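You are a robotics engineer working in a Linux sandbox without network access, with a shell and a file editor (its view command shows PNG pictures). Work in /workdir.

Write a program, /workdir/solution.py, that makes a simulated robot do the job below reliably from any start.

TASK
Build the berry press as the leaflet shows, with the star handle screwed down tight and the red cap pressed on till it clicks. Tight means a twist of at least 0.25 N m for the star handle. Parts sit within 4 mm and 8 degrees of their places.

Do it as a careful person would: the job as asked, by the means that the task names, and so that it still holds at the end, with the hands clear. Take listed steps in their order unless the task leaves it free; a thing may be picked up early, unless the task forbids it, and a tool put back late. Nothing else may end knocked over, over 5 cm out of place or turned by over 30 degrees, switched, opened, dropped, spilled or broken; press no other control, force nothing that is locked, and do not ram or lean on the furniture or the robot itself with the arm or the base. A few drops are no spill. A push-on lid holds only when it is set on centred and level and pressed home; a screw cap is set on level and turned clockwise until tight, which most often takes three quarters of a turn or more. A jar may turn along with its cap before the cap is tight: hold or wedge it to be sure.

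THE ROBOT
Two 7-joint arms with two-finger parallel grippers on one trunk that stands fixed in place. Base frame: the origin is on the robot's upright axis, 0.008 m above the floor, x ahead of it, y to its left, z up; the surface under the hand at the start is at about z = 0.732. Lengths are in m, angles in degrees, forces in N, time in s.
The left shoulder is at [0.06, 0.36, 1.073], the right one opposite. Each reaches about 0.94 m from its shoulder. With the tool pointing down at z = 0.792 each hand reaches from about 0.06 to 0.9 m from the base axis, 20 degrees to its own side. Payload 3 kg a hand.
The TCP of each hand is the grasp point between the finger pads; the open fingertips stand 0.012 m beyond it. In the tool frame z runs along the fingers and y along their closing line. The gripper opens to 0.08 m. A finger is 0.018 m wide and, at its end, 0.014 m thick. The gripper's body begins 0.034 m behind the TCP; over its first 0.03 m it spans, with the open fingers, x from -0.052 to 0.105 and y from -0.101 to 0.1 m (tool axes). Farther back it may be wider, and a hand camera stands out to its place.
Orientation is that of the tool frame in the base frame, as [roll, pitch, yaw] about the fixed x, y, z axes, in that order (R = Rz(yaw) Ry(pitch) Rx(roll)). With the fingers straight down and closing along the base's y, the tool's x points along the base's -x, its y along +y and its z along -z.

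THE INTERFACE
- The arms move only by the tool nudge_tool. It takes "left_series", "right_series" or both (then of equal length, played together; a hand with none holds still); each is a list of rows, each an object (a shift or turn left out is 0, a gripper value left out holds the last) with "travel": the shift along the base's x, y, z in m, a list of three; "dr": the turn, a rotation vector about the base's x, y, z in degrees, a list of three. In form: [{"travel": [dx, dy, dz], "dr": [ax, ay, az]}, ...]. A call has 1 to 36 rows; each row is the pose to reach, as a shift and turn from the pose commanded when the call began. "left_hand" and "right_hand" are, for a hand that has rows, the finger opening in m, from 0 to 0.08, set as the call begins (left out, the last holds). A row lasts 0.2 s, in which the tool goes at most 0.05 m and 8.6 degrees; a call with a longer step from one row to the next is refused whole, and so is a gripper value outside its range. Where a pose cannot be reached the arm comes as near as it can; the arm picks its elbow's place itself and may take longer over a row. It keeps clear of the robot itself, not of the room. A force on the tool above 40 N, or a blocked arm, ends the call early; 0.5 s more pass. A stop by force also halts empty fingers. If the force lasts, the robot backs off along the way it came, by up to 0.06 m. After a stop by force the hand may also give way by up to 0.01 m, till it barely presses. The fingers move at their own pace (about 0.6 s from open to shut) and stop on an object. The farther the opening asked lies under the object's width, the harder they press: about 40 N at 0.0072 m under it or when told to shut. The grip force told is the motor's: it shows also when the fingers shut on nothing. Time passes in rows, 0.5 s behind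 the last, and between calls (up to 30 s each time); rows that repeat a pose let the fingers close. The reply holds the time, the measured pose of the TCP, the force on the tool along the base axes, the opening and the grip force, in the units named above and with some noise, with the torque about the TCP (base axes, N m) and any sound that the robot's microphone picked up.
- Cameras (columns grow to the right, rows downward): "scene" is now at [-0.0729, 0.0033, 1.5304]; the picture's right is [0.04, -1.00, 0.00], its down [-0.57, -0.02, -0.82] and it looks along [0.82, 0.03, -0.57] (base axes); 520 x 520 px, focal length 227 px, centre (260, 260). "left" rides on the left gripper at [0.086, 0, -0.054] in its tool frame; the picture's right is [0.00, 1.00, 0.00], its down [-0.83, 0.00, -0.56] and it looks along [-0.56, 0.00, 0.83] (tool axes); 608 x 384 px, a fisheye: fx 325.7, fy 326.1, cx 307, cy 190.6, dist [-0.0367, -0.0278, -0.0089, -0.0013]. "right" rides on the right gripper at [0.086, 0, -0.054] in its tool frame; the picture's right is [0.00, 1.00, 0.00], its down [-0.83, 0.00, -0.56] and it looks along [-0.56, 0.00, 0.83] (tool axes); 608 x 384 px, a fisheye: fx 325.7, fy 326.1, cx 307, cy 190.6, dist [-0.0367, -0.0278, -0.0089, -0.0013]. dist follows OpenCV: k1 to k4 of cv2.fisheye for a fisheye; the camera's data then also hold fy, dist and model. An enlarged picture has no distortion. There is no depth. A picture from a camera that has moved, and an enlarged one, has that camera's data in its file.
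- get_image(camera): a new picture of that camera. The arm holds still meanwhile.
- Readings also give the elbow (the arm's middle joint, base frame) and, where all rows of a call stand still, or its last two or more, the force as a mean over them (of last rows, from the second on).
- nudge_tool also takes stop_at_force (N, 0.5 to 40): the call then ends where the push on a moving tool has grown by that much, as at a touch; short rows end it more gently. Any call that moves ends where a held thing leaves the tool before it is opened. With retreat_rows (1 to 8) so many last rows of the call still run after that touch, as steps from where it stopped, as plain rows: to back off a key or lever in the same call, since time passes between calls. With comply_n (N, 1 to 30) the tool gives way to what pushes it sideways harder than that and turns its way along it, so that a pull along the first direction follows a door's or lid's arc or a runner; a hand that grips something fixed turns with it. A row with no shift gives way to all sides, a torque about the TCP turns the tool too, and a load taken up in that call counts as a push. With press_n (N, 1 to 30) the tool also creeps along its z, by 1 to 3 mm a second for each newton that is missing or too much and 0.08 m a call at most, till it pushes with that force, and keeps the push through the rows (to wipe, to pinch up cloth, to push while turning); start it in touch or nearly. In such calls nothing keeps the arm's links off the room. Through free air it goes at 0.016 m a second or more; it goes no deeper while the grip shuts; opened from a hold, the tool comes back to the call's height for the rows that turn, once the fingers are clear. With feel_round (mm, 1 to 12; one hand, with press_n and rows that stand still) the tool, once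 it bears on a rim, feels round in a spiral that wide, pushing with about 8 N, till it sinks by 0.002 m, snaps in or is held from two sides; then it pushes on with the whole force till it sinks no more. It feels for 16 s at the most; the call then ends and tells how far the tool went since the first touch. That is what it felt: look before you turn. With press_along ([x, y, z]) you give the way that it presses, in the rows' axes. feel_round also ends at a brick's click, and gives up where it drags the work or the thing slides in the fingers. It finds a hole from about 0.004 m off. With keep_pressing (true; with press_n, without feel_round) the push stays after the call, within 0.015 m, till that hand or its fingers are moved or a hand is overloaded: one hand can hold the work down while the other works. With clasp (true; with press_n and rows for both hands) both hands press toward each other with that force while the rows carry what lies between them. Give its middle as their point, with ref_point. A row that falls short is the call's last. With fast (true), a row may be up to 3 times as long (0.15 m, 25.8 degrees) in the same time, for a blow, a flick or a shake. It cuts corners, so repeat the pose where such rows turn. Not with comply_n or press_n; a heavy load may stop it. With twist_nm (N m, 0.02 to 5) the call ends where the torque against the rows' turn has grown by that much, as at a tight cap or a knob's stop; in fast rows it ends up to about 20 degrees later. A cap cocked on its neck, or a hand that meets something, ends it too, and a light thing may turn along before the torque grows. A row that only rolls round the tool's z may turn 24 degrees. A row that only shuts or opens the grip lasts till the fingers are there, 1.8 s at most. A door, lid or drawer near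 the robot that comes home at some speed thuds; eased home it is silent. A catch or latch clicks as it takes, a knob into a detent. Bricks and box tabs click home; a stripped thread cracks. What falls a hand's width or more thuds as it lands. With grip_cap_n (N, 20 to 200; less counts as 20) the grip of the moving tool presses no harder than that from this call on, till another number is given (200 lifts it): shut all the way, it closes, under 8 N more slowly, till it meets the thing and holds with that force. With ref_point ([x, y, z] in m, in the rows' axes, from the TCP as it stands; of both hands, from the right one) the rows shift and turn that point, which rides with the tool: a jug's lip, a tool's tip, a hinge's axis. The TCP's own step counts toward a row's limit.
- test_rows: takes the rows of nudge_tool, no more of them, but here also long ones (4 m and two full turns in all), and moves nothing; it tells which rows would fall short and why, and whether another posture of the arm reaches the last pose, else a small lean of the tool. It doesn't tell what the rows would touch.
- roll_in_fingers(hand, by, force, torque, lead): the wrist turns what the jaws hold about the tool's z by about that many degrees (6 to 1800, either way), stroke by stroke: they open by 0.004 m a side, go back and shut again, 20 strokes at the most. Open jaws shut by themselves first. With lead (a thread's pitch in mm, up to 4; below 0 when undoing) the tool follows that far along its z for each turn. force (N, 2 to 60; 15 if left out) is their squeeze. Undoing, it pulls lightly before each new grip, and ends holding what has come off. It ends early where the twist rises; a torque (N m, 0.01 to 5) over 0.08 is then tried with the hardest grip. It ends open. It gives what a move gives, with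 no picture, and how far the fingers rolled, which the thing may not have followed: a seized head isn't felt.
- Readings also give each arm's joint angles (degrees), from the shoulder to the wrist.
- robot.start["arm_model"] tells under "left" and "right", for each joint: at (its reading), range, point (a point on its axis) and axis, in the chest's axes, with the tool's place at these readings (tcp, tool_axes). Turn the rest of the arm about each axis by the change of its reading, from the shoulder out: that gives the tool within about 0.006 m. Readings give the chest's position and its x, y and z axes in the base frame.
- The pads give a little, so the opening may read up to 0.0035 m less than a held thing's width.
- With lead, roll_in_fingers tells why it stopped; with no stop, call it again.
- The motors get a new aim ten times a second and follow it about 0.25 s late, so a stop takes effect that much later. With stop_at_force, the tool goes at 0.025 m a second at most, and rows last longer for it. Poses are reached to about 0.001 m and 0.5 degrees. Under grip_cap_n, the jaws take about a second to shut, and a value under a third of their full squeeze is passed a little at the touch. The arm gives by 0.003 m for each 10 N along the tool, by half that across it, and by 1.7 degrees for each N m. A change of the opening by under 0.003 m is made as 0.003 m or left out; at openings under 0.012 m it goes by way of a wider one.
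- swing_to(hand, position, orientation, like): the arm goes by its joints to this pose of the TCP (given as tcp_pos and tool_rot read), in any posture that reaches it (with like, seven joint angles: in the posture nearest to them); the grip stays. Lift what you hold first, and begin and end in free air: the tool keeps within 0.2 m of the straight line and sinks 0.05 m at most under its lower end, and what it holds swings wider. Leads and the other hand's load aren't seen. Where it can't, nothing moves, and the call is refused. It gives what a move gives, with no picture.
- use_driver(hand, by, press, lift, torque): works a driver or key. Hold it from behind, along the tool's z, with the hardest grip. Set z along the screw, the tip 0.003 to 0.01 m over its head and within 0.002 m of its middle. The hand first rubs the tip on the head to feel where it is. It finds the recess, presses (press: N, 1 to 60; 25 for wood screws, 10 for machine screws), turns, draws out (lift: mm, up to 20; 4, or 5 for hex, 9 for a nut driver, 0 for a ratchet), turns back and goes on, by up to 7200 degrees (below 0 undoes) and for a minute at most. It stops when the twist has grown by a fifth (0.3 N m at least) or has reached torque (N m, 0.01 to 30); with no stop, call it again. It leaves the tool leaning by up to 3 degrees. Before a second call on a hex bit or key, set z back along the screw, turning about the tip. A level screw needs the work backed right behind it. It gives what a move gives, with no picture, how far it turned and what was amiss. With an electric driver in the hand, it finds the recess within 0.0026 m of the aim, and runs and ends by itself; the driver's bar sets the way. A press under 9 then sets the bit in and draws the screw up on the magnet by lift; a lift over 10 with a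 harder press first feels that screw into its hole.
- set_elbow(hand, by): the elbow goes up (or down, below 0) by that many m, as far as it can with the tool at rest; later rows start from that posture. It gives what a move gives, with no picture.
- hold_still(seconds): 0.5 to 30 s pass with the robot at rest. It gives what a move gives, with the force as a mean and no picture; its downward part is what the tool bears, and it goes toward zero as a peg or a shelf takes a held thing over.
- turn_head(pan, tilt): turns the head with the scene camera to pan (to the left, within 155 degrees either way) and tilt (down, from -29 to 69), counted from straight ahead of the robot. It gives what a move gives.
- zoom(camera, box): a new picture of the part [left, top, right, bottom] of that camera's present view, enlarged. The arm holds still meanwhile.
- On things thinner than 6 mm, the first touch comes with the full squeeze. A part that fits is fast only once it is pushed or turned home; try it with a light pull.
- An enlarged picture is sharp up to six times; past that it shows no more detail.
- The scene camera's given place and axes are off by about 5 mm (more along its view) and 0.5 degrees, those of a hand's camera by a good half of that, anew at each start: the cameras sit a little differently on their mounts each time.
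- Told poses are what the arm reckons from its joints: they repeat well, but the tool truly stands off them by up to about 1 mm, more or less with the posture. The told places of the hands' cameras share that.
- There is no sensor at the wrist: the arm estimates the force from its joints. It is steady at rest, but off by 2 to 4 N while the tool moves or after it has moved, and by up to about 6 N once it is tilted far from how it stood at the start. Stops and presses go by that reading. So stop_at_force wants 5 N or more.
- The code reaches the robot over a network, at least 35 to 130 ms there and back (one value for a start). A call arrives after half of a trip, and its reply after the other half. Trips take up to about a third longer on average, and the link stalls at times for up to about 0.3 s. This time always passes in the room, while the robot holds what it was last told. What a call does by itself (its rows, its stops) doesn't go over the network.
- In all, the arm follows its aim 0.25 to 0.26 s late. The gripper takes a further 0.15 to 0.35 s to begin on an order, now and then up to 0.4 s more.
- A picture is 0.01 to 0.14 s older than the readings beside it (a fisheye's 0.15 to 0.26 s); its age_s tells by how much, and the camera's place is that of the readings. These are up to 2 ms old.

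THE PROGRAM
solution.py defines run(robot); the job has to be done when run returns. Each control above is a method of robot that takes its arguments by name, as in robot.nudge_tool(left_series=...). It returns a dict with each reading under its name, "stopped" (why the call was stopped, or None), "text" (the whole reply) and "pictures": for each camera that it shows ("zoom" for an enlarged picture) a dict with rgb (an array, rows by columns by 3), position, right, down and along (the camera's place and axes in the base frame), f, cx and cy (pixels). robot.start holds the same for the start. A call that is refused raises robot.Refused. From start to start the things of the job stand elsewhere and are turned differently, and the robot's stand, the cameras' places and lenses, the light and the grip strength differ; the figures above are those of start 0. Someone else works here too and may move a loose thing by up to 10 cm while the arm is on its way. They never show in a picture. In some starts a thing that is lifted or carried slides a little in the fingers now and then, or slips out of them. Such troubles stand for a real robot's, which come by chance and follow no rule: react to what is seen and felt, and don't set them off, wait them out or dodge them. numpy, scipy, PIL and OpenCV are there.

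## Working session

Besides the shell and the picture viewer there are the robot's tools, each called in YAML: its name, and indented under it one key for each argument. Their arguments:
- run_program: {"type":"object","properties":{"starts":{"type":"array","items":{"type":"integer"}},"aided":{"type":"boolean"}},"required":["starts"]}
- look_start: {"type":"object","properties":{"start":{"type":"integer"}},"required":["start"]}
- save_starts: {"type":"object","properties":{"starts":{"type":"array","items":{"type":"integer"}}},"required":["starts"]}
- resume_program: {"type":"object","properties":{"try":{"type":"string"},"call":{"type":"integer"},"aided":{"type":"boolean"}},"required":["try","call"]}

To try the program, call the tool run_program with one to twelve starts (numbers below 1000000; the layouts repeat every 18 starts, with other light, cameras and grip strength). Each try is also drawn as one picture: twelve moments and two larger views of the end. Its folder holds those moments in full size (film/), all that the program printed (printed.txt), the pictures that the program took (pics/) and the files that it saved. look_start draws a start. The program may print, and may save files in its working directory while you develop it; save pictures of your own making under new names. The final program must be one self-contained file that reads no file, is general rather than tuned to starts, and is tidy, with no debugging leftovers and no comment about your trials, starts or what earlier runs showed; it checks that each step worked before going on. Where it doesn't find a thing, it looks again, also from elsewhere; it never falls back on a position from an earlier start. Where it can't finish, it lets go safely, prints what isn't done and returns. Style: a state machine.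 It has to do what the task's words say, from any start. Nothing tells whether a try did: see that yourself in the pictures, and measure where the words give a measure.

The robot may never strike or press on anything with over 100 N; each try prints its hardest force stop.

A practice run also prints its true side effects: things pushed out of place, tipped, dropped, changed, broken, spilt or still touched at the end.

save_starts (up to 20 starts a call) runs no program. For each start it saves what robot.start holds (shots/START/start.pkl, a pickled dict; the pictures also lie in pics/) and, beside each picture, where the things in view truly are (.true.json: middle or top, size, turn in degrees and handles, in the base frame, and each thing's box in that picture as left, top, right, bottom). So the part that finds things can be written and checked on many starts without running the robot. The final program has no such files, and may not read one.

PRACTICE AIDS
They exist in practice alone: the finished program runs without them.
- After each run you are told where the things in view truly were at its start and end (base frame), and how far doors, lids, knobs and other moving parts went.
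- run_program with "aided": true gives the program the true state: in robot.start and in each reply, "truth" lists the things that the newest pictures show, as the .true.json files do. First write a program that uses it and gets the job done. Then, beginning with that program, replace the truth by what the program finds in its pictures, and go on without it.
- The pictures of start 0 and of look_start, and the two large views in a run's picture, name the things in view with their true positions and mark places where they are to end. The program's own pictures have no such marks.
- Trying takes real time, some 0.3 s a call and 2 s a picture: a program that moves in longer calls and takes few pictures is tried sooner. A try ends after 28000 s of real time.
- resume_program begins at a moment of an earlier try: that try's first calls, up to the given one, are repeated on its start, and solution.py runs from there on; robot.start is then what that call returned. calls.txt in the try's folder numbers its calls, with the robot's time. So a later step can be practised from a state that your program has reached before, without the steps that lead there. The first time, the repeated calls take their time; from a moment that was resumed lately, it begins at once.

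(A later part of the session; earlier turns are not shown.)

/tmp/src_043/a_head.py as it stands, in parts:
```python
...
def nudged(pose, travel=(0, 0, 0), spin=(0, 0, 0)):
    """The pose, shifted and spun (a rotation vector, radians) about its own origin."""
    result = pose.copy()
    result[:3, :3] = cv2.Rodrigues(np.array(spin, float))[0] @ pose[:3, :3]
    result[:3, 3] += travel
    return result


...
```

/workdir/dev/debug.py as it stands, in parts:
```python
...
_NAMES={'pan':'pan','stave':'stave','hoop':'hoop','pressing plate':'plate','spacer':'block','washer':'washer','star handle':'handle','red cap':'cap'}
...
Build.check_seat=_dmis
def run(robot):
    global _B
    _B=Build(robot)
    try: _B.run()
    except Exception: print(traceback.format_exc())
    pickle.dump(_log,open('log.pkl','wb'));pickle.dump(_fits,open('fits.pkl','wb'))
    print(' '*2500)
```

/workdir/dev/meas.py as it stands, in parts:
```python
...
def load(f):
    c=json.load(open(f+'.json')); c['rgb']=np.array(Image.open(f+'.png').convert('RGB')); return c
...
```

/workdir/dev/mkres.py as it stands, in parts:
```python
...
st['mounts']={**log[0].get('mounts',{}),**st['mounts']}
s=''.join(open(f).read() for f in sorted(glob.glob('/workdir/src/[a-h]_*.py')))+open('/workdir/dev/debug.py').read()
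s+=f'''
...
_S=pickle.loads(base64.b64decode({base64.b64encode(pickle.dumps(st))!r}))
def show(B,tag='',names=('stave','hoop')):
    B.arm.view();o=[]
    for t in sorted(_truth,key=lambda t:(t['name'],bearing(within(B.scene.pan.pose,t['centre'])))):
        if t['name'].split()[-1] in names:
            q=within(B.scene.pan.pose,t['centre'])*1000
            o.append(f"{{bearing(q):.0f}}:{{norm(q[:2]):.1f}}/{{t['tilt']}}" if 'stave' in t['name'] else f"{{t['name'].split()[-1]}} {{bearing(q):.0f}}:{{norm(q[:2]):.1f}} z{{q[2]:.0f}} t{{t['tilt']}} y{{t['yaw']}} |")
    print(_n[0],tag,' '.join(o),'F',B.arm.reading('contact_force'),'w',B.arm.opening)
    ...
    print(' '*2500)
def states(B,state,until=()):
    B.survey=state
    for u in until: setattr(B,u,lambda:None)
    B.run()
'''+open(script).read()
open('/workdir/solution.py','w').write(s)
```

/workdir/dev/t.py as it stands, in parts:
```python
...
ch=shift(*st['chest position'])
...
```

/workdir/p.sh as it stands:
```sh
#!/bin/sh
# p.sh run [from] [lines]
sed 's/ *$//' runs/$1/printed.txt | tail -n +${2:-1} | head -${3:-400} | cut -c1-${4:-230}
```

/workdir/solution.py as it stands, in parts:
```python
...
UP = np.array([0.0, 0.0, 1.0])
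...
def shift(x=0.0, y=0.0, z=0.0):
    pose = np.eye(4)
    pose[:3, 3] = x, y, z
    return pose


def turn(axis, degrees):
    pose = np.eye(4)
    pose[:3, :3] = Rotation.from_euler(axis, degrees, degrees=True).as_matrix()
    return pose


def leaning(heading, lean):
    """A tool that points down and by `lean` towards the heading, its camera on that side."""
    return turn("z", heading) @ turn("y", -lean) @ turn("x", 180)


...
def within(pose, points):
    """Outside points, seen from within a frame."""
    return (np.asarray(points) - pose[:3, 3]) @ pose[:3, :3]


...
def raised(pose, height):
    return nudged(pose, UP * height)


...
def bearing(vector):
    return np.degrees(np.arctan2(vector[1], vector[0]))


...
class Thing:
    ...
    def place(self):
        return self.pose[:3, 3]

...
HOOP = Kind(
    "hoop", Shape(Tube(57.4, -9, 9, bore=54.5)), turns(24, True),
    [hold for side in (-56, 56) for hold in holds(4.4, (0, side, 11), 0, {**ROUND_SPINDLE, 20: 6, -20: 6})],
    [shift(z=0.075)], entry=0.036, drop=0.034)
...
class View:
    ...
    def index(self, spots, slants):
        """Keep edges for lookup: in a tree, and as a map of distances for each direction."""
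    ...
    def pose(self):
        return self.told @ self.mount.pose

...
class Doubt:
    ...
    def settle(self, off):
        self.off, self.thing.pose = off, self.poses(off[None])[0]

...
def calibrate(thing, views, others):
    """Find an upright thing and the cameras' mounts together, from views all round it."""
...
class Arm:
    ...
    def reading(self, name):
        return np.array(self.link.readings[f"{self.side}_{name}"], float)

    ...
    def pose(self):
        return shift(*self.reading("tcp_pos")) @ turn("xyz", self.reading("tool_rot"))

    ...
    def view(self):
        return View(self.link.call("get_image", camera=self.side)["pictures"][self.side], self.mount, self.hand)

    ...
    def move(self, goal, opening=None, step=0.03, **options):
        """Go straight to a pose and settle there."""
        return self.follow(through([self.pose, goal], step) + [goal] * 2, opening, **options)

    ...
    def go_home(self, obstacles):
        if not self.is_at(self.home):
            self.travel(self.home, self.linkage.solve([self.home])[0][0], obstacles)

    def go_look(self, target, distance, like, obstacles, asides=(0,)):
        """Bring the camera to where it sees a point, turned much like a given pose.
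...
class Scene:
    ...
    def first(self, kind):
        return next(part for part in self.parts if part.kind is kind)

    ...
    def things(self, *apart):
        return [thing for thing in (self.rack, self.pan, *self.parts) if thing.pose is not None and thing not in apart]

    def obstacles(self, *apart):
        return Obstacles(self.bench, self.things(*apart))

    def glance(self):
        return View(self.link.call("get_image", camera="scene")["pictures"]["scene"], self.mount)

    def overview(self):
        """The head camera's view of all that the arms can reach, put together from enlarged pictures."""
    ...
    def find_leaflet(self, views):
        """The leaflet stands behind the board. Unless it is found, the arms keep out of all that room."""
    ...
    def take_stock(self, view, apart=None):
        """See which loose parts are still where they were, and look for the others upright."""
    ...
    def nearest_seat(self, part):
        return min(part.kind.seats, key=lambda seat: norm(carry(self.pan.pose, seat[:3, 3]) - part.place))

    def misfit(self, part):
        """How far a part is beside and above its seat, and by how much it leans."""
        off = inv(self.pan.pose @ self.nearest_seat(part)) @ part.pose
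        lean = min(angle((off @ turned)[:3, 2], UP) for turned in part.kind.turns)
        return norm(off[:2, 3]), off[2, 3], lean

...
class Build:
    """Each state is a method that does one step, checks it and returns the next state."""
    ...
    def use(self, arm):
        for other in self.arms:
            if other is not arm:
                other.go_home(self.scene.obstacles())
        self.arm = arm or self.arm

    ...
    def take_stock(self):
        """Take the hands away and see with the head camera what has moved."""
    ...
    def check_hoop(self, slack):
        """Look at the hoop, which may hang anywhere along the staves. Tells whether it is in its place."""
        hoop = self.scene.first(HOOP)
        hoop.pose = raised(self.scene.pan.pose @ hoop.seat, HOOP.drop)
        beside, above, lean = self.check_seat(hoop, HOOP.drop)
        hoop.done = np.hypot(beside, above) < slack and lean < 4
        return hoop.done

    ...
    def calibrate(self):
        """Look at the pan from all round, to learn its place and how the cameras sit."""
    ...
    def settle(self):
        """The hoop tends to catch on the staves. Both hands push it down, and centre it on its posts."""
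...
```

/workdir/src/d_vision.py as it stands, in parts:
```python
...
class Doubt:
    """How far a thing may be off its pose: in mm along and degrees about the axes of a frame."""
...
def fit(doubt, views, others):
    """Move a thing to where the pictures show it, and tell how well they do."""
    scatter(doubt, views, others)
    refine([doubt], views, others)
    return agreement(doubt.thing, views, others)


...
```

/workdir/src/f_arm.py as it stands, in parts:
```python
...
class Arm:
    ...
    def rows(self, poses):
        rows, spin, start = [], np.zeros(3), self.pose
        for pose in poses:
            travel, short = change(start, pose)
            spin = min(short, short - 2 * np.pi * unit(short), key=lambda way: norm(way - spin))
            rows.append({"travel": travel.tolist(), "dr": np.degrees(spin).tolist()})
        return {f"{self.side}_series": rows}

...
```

View /workdir/runs/047_start409/film.png

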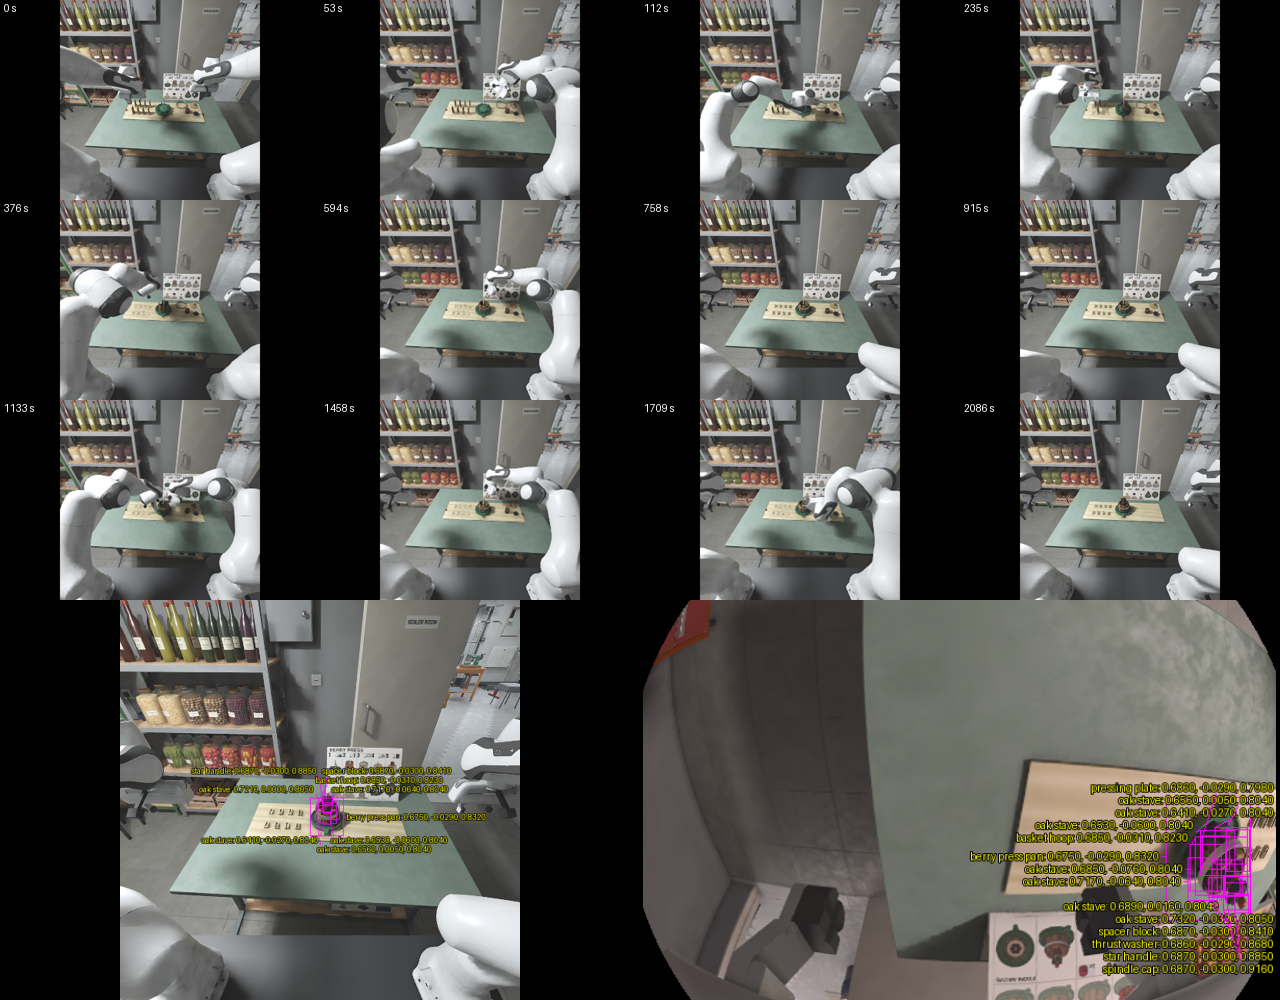

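```bash
cd /workdir && sed -n '290,400p' runs/047_start409/calls.txt | cut -c1-80 | paste - - - | column -t -s$'\t' | head -40; ls runs/047_start409/pics | grep png | tr '\n' ' ' | cut -c1-5000; cat mont.py
```

```text
000_left.png 000_right.png 000_scene.png 004_scene.png 005_zoom.png 006_zoom.png 007_zoom.png 008_zoom.png 009_zoom.png 010_zoom.png 011_zoom.png 012_zoom.png 013_zoom.png 014_zoom.png 018_left.png 021_left.png 026_left.png 030_left.png 037_right.png 040_right.png 045_right.png 049_right.png 052_scene.png 053_zoom.png 054_zoom.png 055_zoom.png 056_zoom.png 057_zoom.png 058_zoom.png 059_zoom.png 060_zoom.png 061_zoom.png 062_zoom.png 063_scene.png 067_left.png 071_left.png 077_left.png 082_left.png 092_left.png 095_left.png 099_left.png 1002_right.png 1005_right.png 1010_right.png 1013_right.png 1021_right.png 1024_right.png 1027_right.png 102_left.png 1030_right.png 1035_right.png 1038_right.png 1045_right.png 1048_right.png 1051_right.png 1054_right.png 1059_right.png 1063_right.png 1070_right.png 1073_right.png 108_left.png 1090_right.png 1093_right.png 1098_left.png 1101_left.png 1107_left.png 1110_left.png 1117_left.png 1120_left.png 112_left.png 1135_left.png 1138_left.png 1141_left.png 1144_left.png 120_left.png 123_left.png 127_left.png 130_left.png 136_left.png 139_left.png 147_left.png 150_left.png 154_left.png 157_left.png 163_left.png 166_left.png 174_left.png 177_left.png 181_left.png 184_left.png 189_left.png 193_left.png 200_left.png 203_left.png 208_left.png 211_left.png 217_left.png 220_left.png 228_left.png 231_left.png 234_left.png 237_left.png 243_left.png 246_left.png 254_left.png 258_left.png 263_left.png 266_left.png 271_left.png 276_left.png 283_left.png 286_left.png 293_right.png 296_right.png 302_right.png 305_right.png 312_right.png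 315_right.png 332_right.png 335_right.png 350_right.png 353_right.png 368_right.png 371_right.png 386_right.png 389_right.png 395_scene.png 396_zoom.png 397_zoom.png 398_zoom.png 399_zoom.png 400_zoom.png 401_zoom.png 402_zoom.png 403_zoom.png 404_zoom.png 405_zoom.png 420_right.png 423_right.png 438_right.png 441_right.png 456_right.png 459_right.png 474_right.png 477_right.png 482_scene.png 483_zoom.png 484_zoom.png 485_zoom.png 486_zoom.png 487_zoom.png 488_zoom.png 489_zoom.png 490_zoom.png 491_zoom.png 492_zoom.png 507_right.png 510_right.png 525_right.png 528_right.png 543_right.png 546_right.png 561_right.png 564_right.png 569_scene.png 570_zoom.png 571_zoom.png 572_zoom.png 573_zoom.png 574_zoom.png 575_zoom.png 576_zoom.png 577_zoom.png 578_zoom.png 579_zoom.png 593_right.png 596_right.png 611_right.png 614_right.png 629_right.png 632_right.png 646_right.png 649_right.png 654_scene.png 655_zoom.png 656_zoom.png 657_zoom.png 658_zoom.png 659_zoom.png 660_zoom.png 661_zoom.png 662_zoom.png 663_zoom.png 664_zoom.png 678_right.png 681_right.png 697_right.png 700_right.png 714_right.png 717_right.png 732_right.png 735_right.png 740_scene.png 741_zoom.png 742_zoom.png 743_zoom.png 744_zoom.png 745_zoom.png 746_zoom.png 747_zoom.png 748_zoom.png 749_zoom.png 750_zoom.png 764_right.png 767_right.png 782_right.png 785_right.png 799_right.png 802_right.png 817_right.png 820_right.png 825_scene.png 826_zoom.png 827_zoom.png 828_zoom.png 829_zoom.png 830_zoom.png 831_zoom.png 832_zoom.png 833_zoom.png 834_zoom.png 835_zoom.png 849_right.png 852_right.png 866_right.png 870_right.png 885_right.png 888_right.png 902_right.png 905_right.png 911_scene.png 912_zoom.png 913_zoom.png 914_zoom.png 915_zoom.png 916_zoom.png 917_zoom.png 918_zoom.png 919_zoom.png 920_zoom.png 921_zoom.png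 935_right.png 938_right.png 952_right.png 955_right.png 970_right.png 973_right.png 976_right.png 979_right.png 984_right.png 987_right.png 995_right.png 998_right.png 
import sys
from PIL import Image
# mont.py out cols rot scale files...
out,cols,rot,sc=sys.argv[1],int(sys.argv[2]),int(sys.argv[3]),float(sys.argv[4])
ims=[Image.open(f).convert('RGB').rotate(rot,expand=True) for f in sys.argv[5:]]
ims=[i.resize((int(i.width*sc),int(i.height*sc)),Image.LANCZOS) for i in ims]
w=max(i.width for i in ims);h=max(i.height for i in ims)
W=Image.new('RGB',(w*cols,h*((len(ims)+cols-1)//cols)))
for k,i in enumerate(ims): W.paste(i,((k%cols)*w,(k//cols)*h))
W.save(out)bash: column: command not found
```

```bash
cd /workdir && P=runs/047_start409/pics; python mont.py a.png 3 0 1 $P/312_right.png $P/332_right.png $P/350_right.png $P/368_right.png $P/386_right.png $P/611_right.png $P/952_right.png $P/970_right.png $P/1141_left.png; sed -n '285,380p' runs/047_start409/calls.txt | cut -c1-70 | paste - - - - | head -40
```

```text
285 453.2 s test_rows	286 458.6 s nudge_tool	287 461.0 s nudge_tool	288 468.5 s nudge_tool
289 470.5 s nudge_tool	290 472.4 s nudge_tool	291 472.6 s test_rows	292 477.5 s nudge_tool
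293 477.7 s test_rows	294 479.5 s nudge_tool	295 479.5 s get_image	296 479.8 s test_rows
297 481.9 s nudge_tool	298 482.0 s get_image	299 485.0 s test_rows	300 487.2 s nudge_tool
301 489.6 s nudge_tool	302 489.6 s test_rows	303 494.6 s nudge_tool	304 497.0 s nudge_tool
305 504.5 s nudge_tool	306 506.5 s nudge_tool	307 508.5 s nudge_tool	308 508.6 s test_rows
309 513.5 s nudge_tool	310 513.7 s test_rows	311 515.5 s nudge_tool	312 515.5 s get_image
313 515.8 s test_rows	314 517.9 s nudge_tool	315 518.0 s get_image	316 521.0 s test_rows
317 523.1 s nudge_tool	318 525.5 s nudge_tool	319 525.6 s test_rows	320 530.6 s nudge_tool
321 533.0 s nudge_tool	322 540.5 s nudge_tool	323 542.5 s nudge_tool	324 544.4 s nudge_tool
325 544.5 s test_rows	326 549.5 s nudge_tool	327 549.7 s test_rows	328 551.4 s nudge_tool
329 551.5 s get_image	330 551.8 s test_rows	331 553.9 s nudge_tool	332 554.0 s get_image
333 557.0 s test_rows	334 559.2 s nudge_tool	335 561.5 s nudge_tool	336 561.6 s test_rows
337 566.6 s nudge_tool	338 569.0 s nudge_tool	339 576.5 s nudge_tool	340 578.5 s nudge_tool
341 580.5 s nudge_tool	342 580.6 s test_rows	343 585.5 s nudge_tool	344 585.7 s test_rows
345 587.5 s nudge_tool	346 587.5 s get_image	347 587.7 s test_rows	348 589.9 s nudge_tool
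349 589.9 s get_image	350 594.2 s nudge_tool	351 595.6 s nudge_tool	352 595.7 s test_rows
353 600.5 s nudge_tool	354 600.5 s get_image	355 600.7 s zoom	356 600.7 s zoom
357 600.8 s zoom	358 600.8 s zoom	359 600.9 s zoom	360 601.0 s zoom
361 601.0 s zoom	362 601.1 s zoom	363 601.1 s zoom	364 601.2 s zoom
365 602.5 s test_rows	366 608.1 s nudge_tool	367 610.5 s nudge_tool	368 610.6 s test_rows
369 615.5 s nudge_tool	370 617.9 s nudge_tool	371 625.5 s nudge_tool	372 627.4 s nudge_tool
373 629.4 s nudge_tool	374 629.5 s test_rows	375 634.5 s nudge_tool	376 634.6 s test_rows
377 636.4 s nudge_tool	378 636.5 s get_image	379 636.7 s test_rows	380 638.9 s nudge_tool
```

View /workdir/a.png

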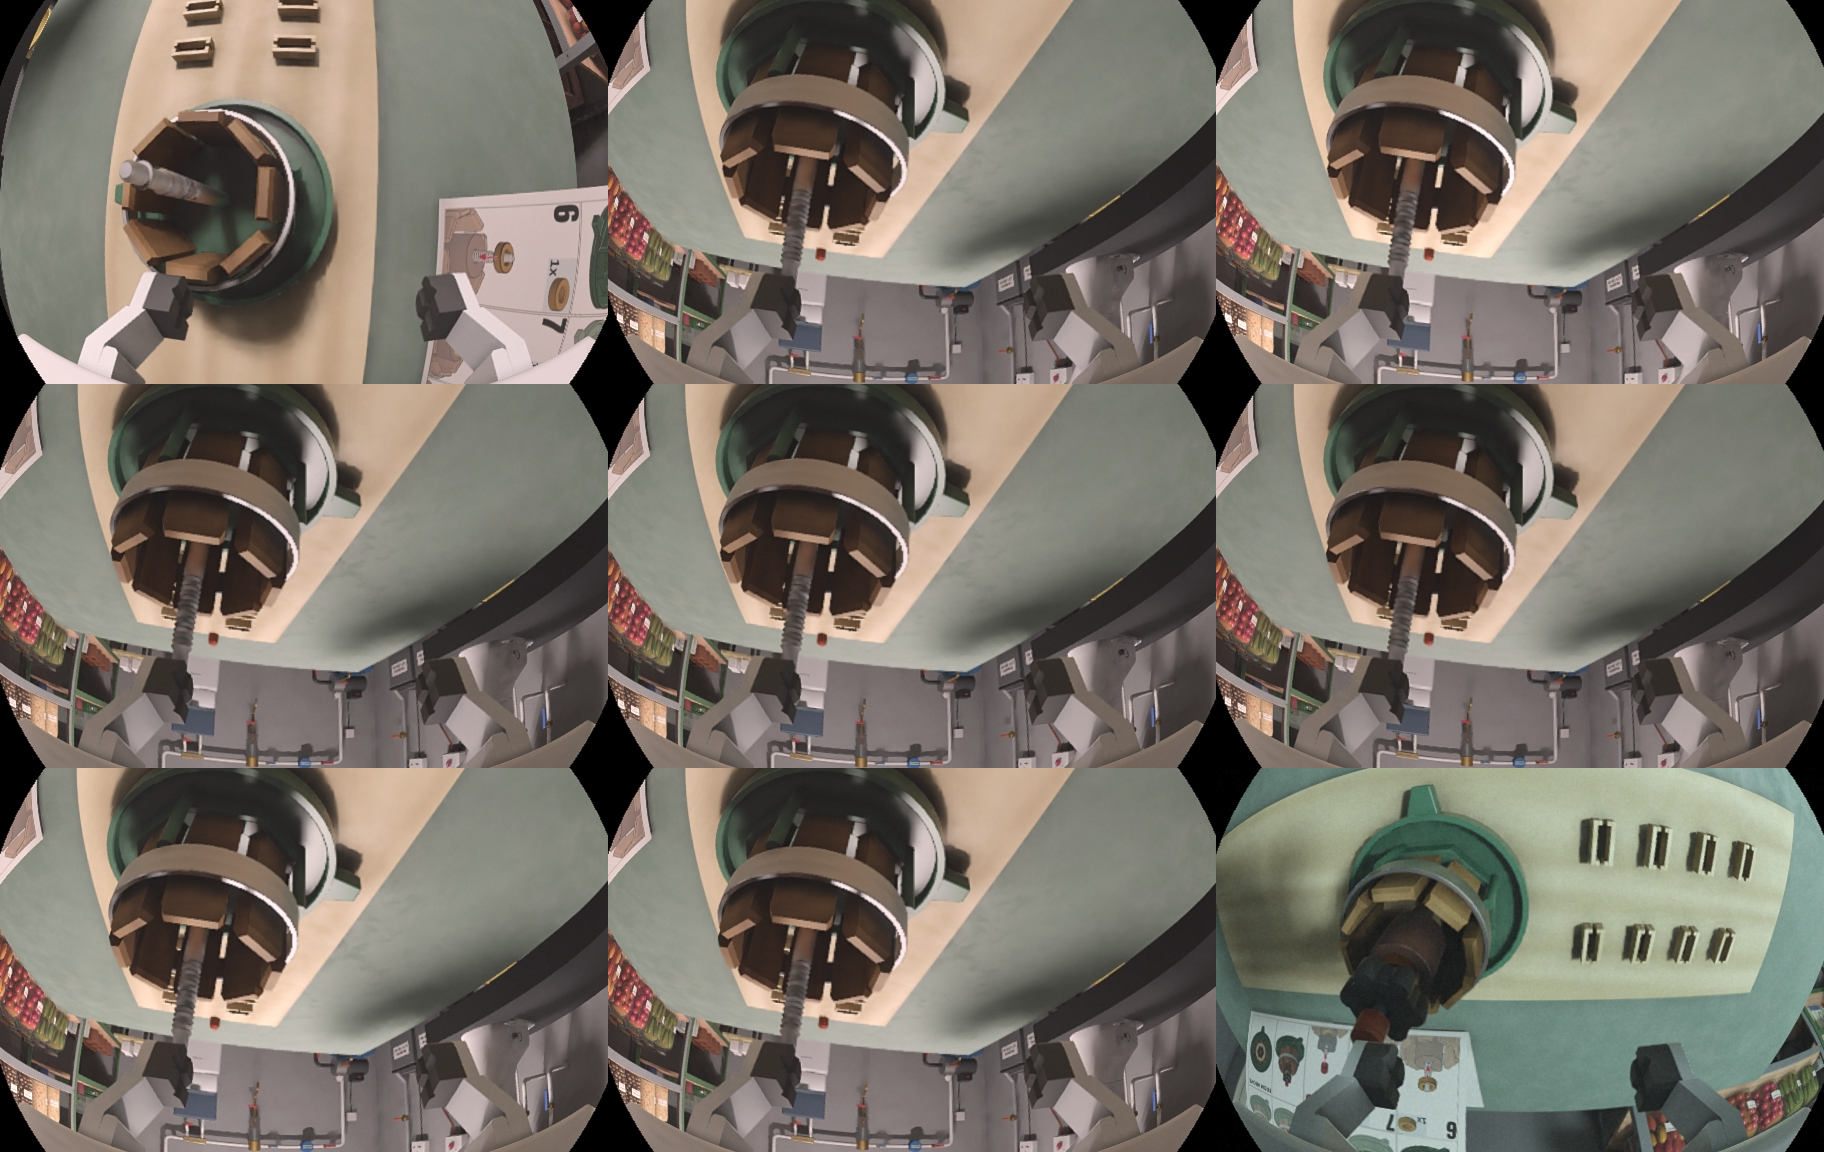

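```bash
cd /workdir && python - <<'E'
import pickle
L=pickle.load(open('runs/046_start300/log.pkl','rb'))
for t in L[-1]['truth'][:12]: print(t)
E
sed -n '262,300p' runs/047_start409/calls.txt | paste - - - -
```

```text
{'name': 'berry press pan', 'centre': [0.647, 0.051, 0.841], 'size': [0.168, 0.192, 0.17], 'yaw': -92.0, 'tilt': 0, 'foot_top_z': [0.756, 0.926]}
{'name': 'oak stave', 'centre': [0.705, 0.05, 0.813], 'size': [0.009, 0.029, 0.09], 'yaw': 177.0, 'tilt': 0, 'foot_top_z': [0.768, 0.858]}
{'name': 'oak stave', 'centre': [0.66, 0.097, 0.813], 'size': [0.009, 0.029, 0.09], 'yaw': 88.0, 'tilt': 0, 'foot_top_z': [0.768, 0.858]}
{'name': 'oak stave', 'centre': [0.692, 0.083, 0.813], 'size': [0.009, 0.029, 0.09], 'yaw': -137.0, 'tilt': 0, 'foot_top_z': [0.768, 0.858]}
{'name': 'oak stave', 'centre': [0.627, 0.085, 0.813], 'size': [0.009, 0.029, 0.09], 'yaw': 133.0, 'tilt': 0, 'foot_top_z': [0.768, 0.858]}
{'name': 'oak stave', 'centre': [0.613, 0.052, 0.813], 'size': [0.009, 0.029, 0.09], 'yaw': 178.0, 'tilt': 0, 'foot_top_z': [0.768, 0.858]}
{'name': 'oak stave', 'centre': [0.625, 0.02, 0.813], 'size': [0.009, 0.029, 0.09], 'yaw': -137.0, 'tilt': 0, 'foot_top_z': [0.768, 0.858]}
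{'name': 'oak stave', 'centre': [0.689, 0.018, 0.813], 'size': [0.009, 0.029, 0.09], 'yaw': -47.0, 'tilt': 2, 'foot_top_z': [0.768, 0.858]}
{'name': 'oak stave', 'centre': [0.657, 0.005, 0.813], 'size': [0.009, 0.029, 0.09], 'yaw': 88.0, 'tilt': 0, 'foot_top_z': [0.768, 0.858]}
{'name': 'basket hoop', 'centre': [0.657, 0.052, 0.831], 'size': [0.116, 0.116, 0.018], 'yaw': -72.0, 'tilt': 0, 'foot_top_z': [0.822, 0.841]}
{'name': 'pressing plate', 'centre': [0.659, 0.052, 0.807], 'size': [0.078, 0.078, 0.042], 'yaw': 122.0, 'tilt': 0, 'foot_top_z': [0.786, 0.828]}
{'name': 'spacer block', 'centre': [0.659, 0.05, 0.85], 'size': [0.046, 0.046, 0.044], 'yaw': -136.0, 'tilt': 0, 'foot_top_z': [0.828, 0.872]}
262 415.1 s get_image	263 417.0 s nudge_tool	264 420.0 s nudge_tool	265 422.0 s nudge_tool
266 424.1 s nudge_tool	267 424.2 s get_image	268 424.8 s test_rows	269 428.2 s nudge_tool
270 428.3 s get_image	271 430.2 s nudge_tool	272 431.7 s nudge_tool	273 433.7 s nudge_tool
274 435.6 s nudge_tool	275 435.9 s test_rows	276 438.4 s nudge_tool	277 438.5 s get_image
278 438.7 s test_rows	279 440.9 s nudge_tool	280 440.9 s get_image	281 442.1 s test_rows
282 449.1 s nudge_tool	283 451.4 s nudge_tool	284 453.1 s set_elbow	285 453.2 s test_rows
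286 458.6 s nudge_tool	287 461.0 s nudge_tool	288 468.5 s nudge_tool	289 470.5 s nudge_tool
290 472.4 s nudge_tool	291 472.6 s test_rows	292 477.5 s nudge_tool	293 477.7 s test_rows
294 479.5 s nudge_tool	295 479.5 s get_image	296 479.8 s test_rows	297 481.9 s nudge_tool
298 482.0 s get_image	299 485.0 s test_rows	300 487.2 s nudge_tool	
```

```bash
cd /workdir && cat > dev/mkres2.py <<'E'
"""mkres2.py CALL script.py : resume a try that has no log; the state comes from the truth"""
import sys,glob
call,script=int(sys.argv[1]),sys.argv[2]
s=''.join(open(f).read() for f in sorted(glob.glob('/workdir/src/[a-h]_*.py')))+open('/workdir/dev/debug.py').read()
m=open('/workdir/dev/mkres.py').read()
s+=m[m.index('def show('):m.index('def run(robot)')].replace('{{','{').replace('}}','}')
s+=m[m.index('def states('):m.index("'''+open(script)")]
s+=f'''
def from_truth(B,T):
    S=B.scene
    P=[t for t in T if 'pan' in t['name']][0]
    S.pan.pose=shift(*P['centre'])@turn('z',P['yaw'])@shift(0,.012,-.085)
    for p in S.parts: p.pose=None
    for t in T:
        for p in S.parts:
            if p.pose is None and _NAMES[p.kind.name]==t['name'].split()[-1]:
                p.pose=shift(*t['centre'])@turn('z',t['yaw'])
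                if S.misfit(p)[0]<.012: p.seat,p.mounted,p.done=S.nearest_seat(p),True,True
                break
def run(robot):
    global _B
    B=_B=Build(robot);S=B.scene;_n[0]={call}
    from_truth(B,robot.start['truth'])
    S.bench.pose=S.rack.pose=shift(BOARD_AT[0],BOARD_AT[1],S.pan.place[2])@turn('z',BOARD_AT[2]+90)
    B.fallback=B.find
    try: go(B)
    except Exception: print(traceback.format_exc())
    pickle.dump(_log,open('log.pkl','wb'));pickle.dump(_fits,open('fits.pkl','wb'))
    print(' '*2500)
def recal(B):
    scene,views=B.scene,[]
    for a in B.arms: a.move(raised(a.pose,.03))
    B.use(None)
    for arm in B.arms:
        ahead = bearing(scene.pan.place - arm.linkage.shoulder)
        for heading, lean in (-80, 0), (-35, 72), (35, 72), (80, 0):
            arm.go_look(scene.pan.place + 0.06 * UP, 0.26, leaning(ahead + heading, lean), scene.obstacles())
            views.append(arm.view())
        arm.go_home(scene.obstacles())
    o=scene.overview()
    print('cal',calibrate(scene.pan,[o,*views],scene.things()))
    scene.find_leaflet([scene.glance(),o])
    scene.take_stock(o)
'''+open(script).read()
open('/workdir/solution.py','w').write(s)
E
cat > /tmp/s.py <<'E'
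BOARD_AT=(0.679,-0.031,-93)
def go(B):
    B.arm=B.arms[1]
    show(B,'begin')
    recal(B)
    S=B.scene;h=B.part=S.first(HOOP);h.done=False
    B.arm.go_look(S.pan.place+.08*UP,.2,leaning(90,50),S.obstacles())
    B.check_hoop(.002)
    print('hoop in pan',inv(S.pan.pose)@h.pose*[100,100,100,1000])
    show(B,'before')
    w=B.work_both_hands
    c=B.link.call
    def c2(control,**a):
        r=c(control,**a)
        if 'left_series' in a and 'right_series' in a: print('BOTH',r['stopped'],[ (x.side,x.reading('contact_force'),within(S.pan.pose,x.pose[:3,3])*1000,x.reading('tool_rot')) for x in B.arms])
        return r
    B.link.call=c2
    try: B.settle()
    except Trouble as e: print(e)
    show(B,'after')
    print('hoop in pan',inv(S.pan.pose)@h.pose*[100,100,100,1000])
E
python dev/mkres2.py 298 /tmp/s.py && python -c "import solution"
```

```text
(no output)
```

resume_program:
  try: "047_start409"
  call: 298
  aided: true

```text
start 409: the program ran to its end; ended at 610 s after 77 calls; force stops 0; side effects: none; picture: runs/048_start409/film.png
truly, at the start (base frame, m): berry press pan middle [0.672, -0.031, 0.832], turned -93.0 degrees; oak stave middle [0.737, 0.111, 0.792], turned -93.0 degrees; oak stave middle [0.74, 0.163, 0.792], turned -93.0 degrees; oak stave middle [0.743, 0.215, 0.792], turned -93.0 degrees; oak stave middle [0.745, 0.266, 0.792], turned -93.0 degrees; oak stave middle [0.637, 0.116, 0.792], turned -93.0 degrees; oak stave middle [0.64, 0.168, 0.792], turned -93.0 degrees; oak stave middle [0.643, 0.22, 0.792], turned -93.0 degrees; oak stave middle [0.646, 0.272, 0.792], turned -93.0 degrees; basket hoop middle [0.763, -0.23, 0.756], turned -2.0 degrees; pressing plate middle [0.751, -0.36, 0.768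], turned -1.0 degrees; spacer block middle [0.655, -0.271, 0.769], turned -153.0 degrees; thrust washer middle [0.626, -0.423, 0.75], turned -78.0 degrees; star handle middle [0.624, -0.351, 0.759], turned 133.0 degrees; spindle cap middle [0.684, 0.354, 0.757], turned 93.0 degrees; press parts board middle [0.679, -0.031, 0.75], turned -93.0 degrees
truly, at the end (base frame, m): berry press pan middle [0.672, -0.031, 0.832], turned -93.0 degrees; oak stave middle [0.714, -0.066, 0.804], turned -48.0 degrees; oak stave middle [0.686, 0.012, 0.805], turned -93.0 degrees; oak stave middle [0.65, -0.062, 0.804], turned -139.0 degrees; oak stave middle [0.717, -0.003, 0.804], turned -138.0 degrees; oak stave middle [0.681, -0.078, 0.804], turned 87.0 degrees; oak stave middle [0.64, -0.029, 0.805], turned -3.0 degrees; oak stave middle [0.654, 0.002, 0.805], turned -48.0 degrees; oak stave middle [0.728, -0.034, 0.805], turned -3.0 degrees; basket hoop middle [0.68, -0.035, 0.831], turned -3.0 degrees; pressing plate middle [0.751, -0.36, 0.768], turned -1.0 degrees; spacer block middle [0.655, -0.271, 0.769], turned -153.0 degrees; thrust washer middle [0.626, -0.424, 0.75], turned -78.0 degrees; star handle middle [0.624, -0.351, 0.759], turned 133.0 degrees; spindle cap middle [0.684, 0.354, 0.757], turned 93.0 degrees; press parts board middle [0.679, -0.031, 0.75], turned -93.0 degrees
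```

```bash
cd /workdir && ./p.sh 048_start409 1 80 330
```

```text
299 begin hoop -80:3.0 z92 t6 y-2.0 | -135:45.1/2 -90:44.1/3 -45:45.6/0 -1:45.5/0 44:45.6/1 91:44.0/3 135:44.4/3 179:45.7/1 F [ 0.5 -1.2  0.8] w 0.08
      #346 fit pan v1 q0.78 moved [-2.1 -4.6  3.9] [ 0.   0.  -0.2] tilt 0/0 err [ 2.2 -1.5  0.8]
      #346 fit pan v1 q0.79 moved [0.6 2.3 1.4] [ 0.  -0.   0.1] tilt 0/0 err [2.8 0.8 2.2]
      #346 fit pan v1 q0.82 moved [-4.1 -3.7  4.4] [-0.  -0.  -0.3] tilt 0/0 err [-1.2  2.2  1.7]
      #346 fit pan v1 q0.84 moved [0.5 1.1 3.7] [-0.  -0.   0.1] tilt 0/0 err [-0.8  3.3  0.3]
      #346 fit pan v1 q0.25 moved [ 5.3 -6.4 -7.5] [0.  0.  0.5] tilt 0/0 err [-35.4  46.8  -7.1]
      #346 fit pan v1 q0.83 moved [ -3.5   1.9 -12.9] [-0.  -0.  -0.6] tilt 0/0 err [ 1.1 -1.1 -0.1]
      #346 fit pan v1 q0.77 moved [-0.9 -7.3  4.2] [-0.  -0.   0.3] tilt 0/0 err [ 0.2  1.5 -0.9]
      #346 fit pan v1 q0.84 moved [ 0.8 -1.9 -0.8] [ 0.  -0.   0.2] tilt 0/0 err [ 1.  -0.4 -1.7]
cal 0.14372055485959745
      #355 fit pan v2 q0.51 moved [ 2.  -2.1 -0. ] [ 0.   0.  -0.1] tilt 0/0 err [-2.2  4.1 14. ]
      #355 fit pan v2 q0.56 moved [ 2.  -2.5  0. ] [-0.   0.  18.2] tilt 0/0 err [-2.2  4.1 14. ]
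      #355 fit pan v2 q0.59 moved [ 2.2 -2.4  0. ] [-0.  -0.  -1.1] tilt 0/0 err [-2.  4. 14.]
      #355 fit pan v2 q0.51 moved [ 2.4 -2.3  0. ] [-0.  -0.  -9.5] tilt 0/0 err [-1.8  1.7 14.1]
      #355 fit hoop v2 q0.80 moved [-2.9 -0.5 16.3] [ 4.5 -3.6  0.1] tilt 6/6 err [-2.1  4.  23.5]
      misfit [ 2.9 26.5  5.8] hoop d3@280 z92 t6 | -0 -1 -3 -3 -1 -2 -3 -0
hoop in pan [[  99.7    0.1    8.2    0.6]
 [   0.3   99.8   -5.9   -2.8]
 [  -8.2    5.9   99.5  101.5]
 [   0.     0.     0.  1000. ]]
356 before hoop -7:4.5 z78 t6 y-2.0 | -134:40.5/2 -85:41.8/3 -40:46.9/0 2:49.5/0 43:50.2/1 86:46.5/3 129:43.5/3 176:41.9/1 F [ 1.2 -3.3 -0.3] w 0.08
565.2 # 356 SETTLE hoop r [ 23  22  -7 117  74  53  52] w 0.08 cpu 15
BOTH None [('left', array([-1.3,  0.3, -0.5]), array([-62. , -19.4, 103.4]), array([-179.7,   25.9,  105.2])), ('right', array([ 0.7, -0.8, -0.8]), array([ 61.6,  19.5, 102.9]), array([-179.8,   26.2,  -74.8]))]
      #374 fit pan v2 q0.10 moved [2. 2. 0.] [-0.  0.  0.] tilt 0/0 err [-0.2  6.1 14. ]
      #374 fit pan v2 q0.39 moved [ 10.  -24.6  -0. ] [0.  0.  6.5] tilt 0/0 err [  8.2 -17.7  13.9]
      #374 fit pan v2 q0.45 moved [ 10. -25.  -0.] [ 0.  -0.  -0.1] tilt 0/0 err [  7.8 -20.9  14. ]
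      #374 fit pan v2 q0.36 moved [  9.5 -24.8  -0. ] [  0.    0.  -11.5] tilt 0/0 err [  7.3 -22.4  14. ]
      #374 fit hoop v2 q0.47 moved [ -1.   -1.8 -38.3] [10.9 -8.1  0. ] tilt 14/12 err [  0.8   5.7 -23.1]
the hoop is not where it should be
375 after hoop -10:7.7 z70 t12 y-3.0 | -134:40.5/2 -85:41.8/3 -40:46.9/0 2:50.5/0 43:50.2/0 85:46.7/4 128:42.9/4 177:39.7/4 F [ 1.1 -2.7 -0.3] w 0.08
Traceback (most recent call last):
  File "solution.py", line 1881, in run
    try: go(B)
         ~~^^^
  File "solution.py", line 1919, in go
    print('hoop in pan',inv(S.pan.pose)@h.pose*[100,100,100,1000])
                        ~~~~~~~~~~~~~~~^~~~~~~
ValueError: matmul: Input operand 1 does not have enough dimensions (has 0, gufunc core with signature (n?,k),(k,m?)->(n?,m?) requires 1)
```

```bash
cd /workdir && python - <<'E'
s=open('dev/mkres2.py').read()
s=s.replace("""    print('cal',calibrate(scene.pan,[o,*views],scene.things()))
""","""    global locate
    keep=locate;true=scene.pan.pose
    def locate(thing,view,others):
        thing.pose=true
        return fit(Doubt(thing,4,(.01,.01,1)),[view],others)
    print('cal',calibrate(scene.pan,[o,*views],scene.things()))
    locate=keep
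""")
open('dev/mkres2.py','w').write(s)
E
cat > /tmp/s.py <<'E'
BOARD_AT=(0.679,-0.031,-93)
def go(B):
    B.arm=B.arms[1]
    recal(B)
    S=B.scene;h=B.part=S.first(HOOP);h.done=False
    B.arm.go_look(S.pan.place+.08*UP,.2,leaning(90,50),S.obstacles())
    B.check_hoop(.002)
    print('hoop in pan',inv(S.pan.pose)@h.pose*[100,100,100,1000])
    show(B,'before')
    c=B.link.call
    def c2(control,**a):
        if 'left_series' in a and 'right_series' in a:
            P={x:[nudged(x.pose,r['travel'],np.radians(r['dr'])) for r in a[x.side+'_series']] for x in B.arms}
            for i,j in (0,11),(11,15),(15,18),(18,22),(22,27),(27,33):
                r=c(control,**B.arms[0].rows(P[B.arms[0]][i:j]),**B.arms[1].rows(P[B.arms[1]][i:j]))
                print('BOTH',j,r['stopped'],*[f"{x.side} F{x.reading('contact_force')} at {within(S.pan.pose,x.pose[:3,3])*1000}" for x in B.arms])
                B.arms[0].view()
                show(B,'  ')
            return r
        return c(control,**a)
    B.link.call=c2
    n=[0];ch=B.check_hoop
    def ch2(s):
        n[0]+=1
        return ch(s) or n[0]==2
    B.check_hoop=ch2
    try: B.settle()
    except Trouble as e: print(e)
    show(B,'after')
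E
python dev/mkres2.py 298 /tmp/s.py && python -c "import solution"
```

```text
(no output)
```

resume_program:
  try: "047_start409"
  call: 298
  aided: true

```text
start 409: the program ran to its end; ended at 650 s after 126 calls; force stops 0; side effects: none; picture: runs/049_start409/film.png
truly, at the start (base frame, m): berry press pan middle [0.672, -0.031, 0.832], turned -93.0 degrees; oak stave middle [0.737, 0.111, 0.792], turned -93.0 degrees; oak stave middle [0.74, 0.163, 0.792], turned -93.0 degrees; oak stave middle [0.743, 0.215, 0.792], turned -93.0 degrees; oak stave middle [0.745, 0.266, 0.792], turned -93.0 degrees; oak stave middle [0.637, 0.116, 0.792], turned -93.0 degrees; oak stave middle [0.64, 0.168, 0.792], turned -93.0 degrees; oak stave middle [0.643, 0.22, 0.792], turned -93.0 degrees; oak stave middle [0.646, 0.272, 0.792], turned -93.0 degrees; basket hoop middle [0.763, -0.23, 0.756], turned -2.0 degrees; pressing plate middle [0.751, -0.36, 0.768], turned -1.0 degrees; spacer block middle [0.655, -0.271, 0.769], turned -153.0 degrees; thrust washer middle [0.626, -0.423, 0.75], turned -78.0 degrees; star handle middle [0.624, -0.351, 0.759], turned 133.0 degrees; spindle cap middle [0.684, 0.354, 0.757], turned 93.0 degrees; press parts board middle [0.679, -0.031, 0.75], turned -93.0 degrees
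truly, at the end (base frame, m): berry press pan middle [0.673, -0.03, 0.832], turned -93.0 degrees; oak stave middle [0.715, -0.064, 0.805], turned -48.0 degrees; oak stave middle [0.688, 0.015, 0.805], turned -93.0 degrees; oak stave middle [0.651, -0.061, 0.804], turned -137.0 degrees; oak stave middle [0.72, 0.001, 0.804], turned -138.0 degrees; oak stave middle [0.683, -0.075, 0.805], turned 87.0 degrees; oak stave middle [0.639, -0.028, 0.804], turned -3.0 degrees; oak stave middle [0.655, 0.003, 0.805], turned -48.0 degrees; oak stave middle [0.729, -0.033, 0.805], turned -3.0 degrees; basket hoop middle [0.683, -0.027, 0.825], turned -5.0 degrees; pressing plate middle [0.752, -0.359, 0.768], turned -1.0 degrees; spacer block middle [0.657, -0.271, 0.769], turned -153.0 degrees; thrust washer middle [0.627, -0.423, 0.75], turned -80.0 degrees; star handle middle [0.625, -0.35, 0.759], turned 133.0 degrees; spindle cap middle [0.686, 0.355, 0.757], turned 93.0 degrees; press parts board middle [0.68, -0.03, 0.75], turned -93.0 degrees
```

```bash
cd /workdir && ./p.sh 049_start409 9 80 250 | grep -v 'fit pan'
```

```text
cal 0.7922281621334711
      #354 fit hoop v2 q0.87 moved [-3.3 -0.5  7.6] [ 4.1 -3.2  0. ] tilt 5/6 err [0.1 0.6 1.1]
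      misfit [ 3.3 17.8  5.2] hoop d3@280 z92 t6 | -0 -1 -3 -3 -1 -2 -3 -0
hoop in pan [[  99.7    0.1    7.4    0.7]
 [   0.2   99.9   -5.2   -3.2]
 [  -7.4    5.3   99.6   92.8]
 [   0.     0.     0.  1000. ]]
355 before hoop -69:3.5 z92 t6 y-2.0 | -134:44.8/2 -89:44.4/3 -45:46.3/0 -1:46.2/0 43:45.9/1 90:43.7/3 135:43.6/3 180:45.0/1 F [-0.5 -2.7 -1.4] w 0.08
562.6 # 355 SETTLE hoop r [ 21  24  -5 116  73  52  51] w 0.08 cpu 12
BOTH 11 None left F[-2.9  1.5  0.7] at [-53.1 -21.9 115.1] right F[ 1.4 -1.9 -0.1] at [ 57.6  14.6 108.5]
364    hoop -69:3.5 z92 t6 y-2.0 | -134:44.8/2 -89:44.4/3 -45:46.3/0 -1:46.2/0 43:45.9/1 89:43.8/3 135:43.6/3 180:45.0/1 F [ 1.4 -1.9 -0.1] w 0.0559
BOTH 15 None left F[-1.7  0.4  1.6] at [-54.4 -21.  104.3] right F[ 1.2 -3.2  0.9] at [ 56.8  16.  100.1]
367    hoop -44:6.0 z84 t9 y-3.0 | -179:43.0/4 -134:44.8/2 -89:44.4/3 -45:46.3/0 -1:46.2/0 43:45.9/1 89:42.8/4 135:42.2/4 F [ 1.2 -3.2  0.9] w 0.0559
BOTH 18 None left F[-1.7  2.5  7.9] at [-55.3 -18.4  99.6] right F[ 1.6 -3.8  4.6] at [56.3 17.5 96.3]
370    hoop -27:4.7 z80 t6 y-3.0 | -179:43.0/3 -133:44.0/3 -89:45.4/3 -45:46.3/0 -1:46.2/0 44:46.6/0 89:43.8/3 134:43.0/4 F [ 1.6 -3.8  4.6] w 0.0559
BOTH 22 None left F[-4.2  7.2 14.9] at [-57.  -17.5  91.5] right F[-0.3 -5.1 16.9] at [55.8 18.9 94.5]
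373    hoop -21:3.4 z75 t1 y-2.0 | -179:44.0/2 -133:44.0/3 -89:45.4/3 -45:46.3/0 -1:47.2/0 44:46.6/0 89:43.8/3 134:44.4/2 F [-0.3 -5.1 16.9] w 0.0564
BOTH 27 None left F[-1.3  2.7  6.2] at [-56.5 -19.2  91.7] right F[-0.2 -2.9 11.2] at [58.9 18.9 93.2]
376    hoop -21:3.4 z75 t1 y-2.0 | -179:44.0/2 -133:44.0/3 -89:45.4/2 -45:46.3/0 -1:47.2/0 44:46.6/0 89:43.8/3 134:44.4/2 F [-0.2 -2.9 11.2] w 0.0563
BOTH 33 None left F[-1.5 -0.2 -1.2] at [-61.3 -20.9  99.6] right F[ 0.9 -1.  -0.8] at [62.  19.6 96.5]
379    hoop -21:3.4 z75 t0 y-2.0 | -179:44.0/2 -133:44.0/3 -89:45.4/2 -45:46.3/0 -1:47.2/0 44:46.6/0 88:43.8/3 134:44.4/2 F [ 0.9 -1.  -0.8] w 0.0559
      #389 fit hoop v2 q0.93 moved [ -1.2  -2.7 -10.5] [-0.   0.2 -0. ] tilt 0/0 err [-0.1  0.  -0.2]
      misfit [ 2.9 -0.3  0.2] hoop d3@340 z75 t0 | 0 0 -3 -2 -2 -3 -2 -0
BOTH 11 None left F[-5.8  7.6 -1. ] at [-57.2 -20.3  81.2] right F[ 2.  -9.5 -2.6] at [63.4 18.7 83.5]
398    hoop -18:2.9 z76 t1 y-2.0 | -179:44.3/2 -134:44.1/3 -90:45.1/2 -45:45.9/0 -1:46.8/0 45:46.5/0 90:44.0/2 134:44.8/2 F [ 2.  -9.5 -2.6] w 0.0567
BOTH 15 None left F[-8.1 14.  -0.9] at [-56.7 -19.9  84.7] right F[  3.7 -15.5  -2.1] at [63.4 19.3 84.2]
401    hoop -12:3.9 z77 t2 y-2.0 | -179:44.3/3 -134:44.1/3 -90:45.1/2 -45:45.9/0 -1:46.8/0 45:46.5/0 90:46.0/0 134:44.8/2 F [  3.7 -15.5  -2.1] w 0.0571
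BOTH 18 None left F[-10.5  18.3  -0.7] at [-57.2 -19.6  84.6] right F[  3.  -24.2  -2.1] at [62.6 19.3 85.2]
404    hoop -18:2.9 z77 t2 y-2.0 | -179:44.3/2 -134:44.1/3 -90:45.1/1 -45:45.9/0 1:46.8/0 45:46.5/0 90:46.0/0 134:44.8/1 F [  3.  -24.2  -2.1] w 0.0578
BOTH 22 None left F[-14.5  21.8  -0.5] at [-58.  -19.5  84.7] right F[ -1.2 -33.   -0.4] at [61.3 19.  84.9]
407    hoop -18:2.9 z77 t2 y-2.0 | -179:45.3/2 -135:44.8/3 -90:46.1/1 -45:45.9/0 1:45.8/0 45:46.5/0 90:46.0/0 134:44.8/1 F [ -1.2 -33.   -0.4] w 0.0589
BOTH 27 None left F[-17.2  26.8   2.2] at [-58.7 -18.8  81.9] right F[ -1.6 -38.1   3.7] at [59.9 19.8 82.8]
410    hoop 2:1.7 z76 t1 y-3.0 | -136:44.2/2 -91:45.2/0 -44:45.1/0 2:45.7/0 46:47.2/0 90:47.0/1 134:46.2/1 178:46.4/1 F [ -1.6 -38.1   3.7] w 0.0597
BOTH 33 None left F[-10.3  14.4  -0.3] at [-59.6 -20.1  81.4] right F[ -4.2 -28.3   5.4] at [59.6 19.  82.3]
413    hoop 0:0.7 z76 t1 y-3.0 | -137:44.9/2 -91:45.2/0 -44:45.1/0 2:45.7/0 47:46.5/0 91:47.0/1 133:47.0/1 178:46.4/0 F [ -4.2 -28.3   5.4] w 0.0592
      #423 fit hoop v2 q0.89 moved [-2.   2.8 -7.6] [-0.9 -2.7 -0. ] tilt 3/3 err [ 0.4 -0.7 -0.5]
      misfit [3.4 2.6 2.9] hoop d4@212 z78 t3 | -3 -3 -4 0 -0 -1 0 -0
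424 after hoop -141:4.2 z78 t3 y-5.0 | -135:45.2/1 -90:46.5/0 -45:46.1/0 -0:44.6/3 44:44.7/3 90:43.6/4 135:46.7/0 180:45.5/0 F [ 1.2 -1.7 -0.8] w 0.08
```

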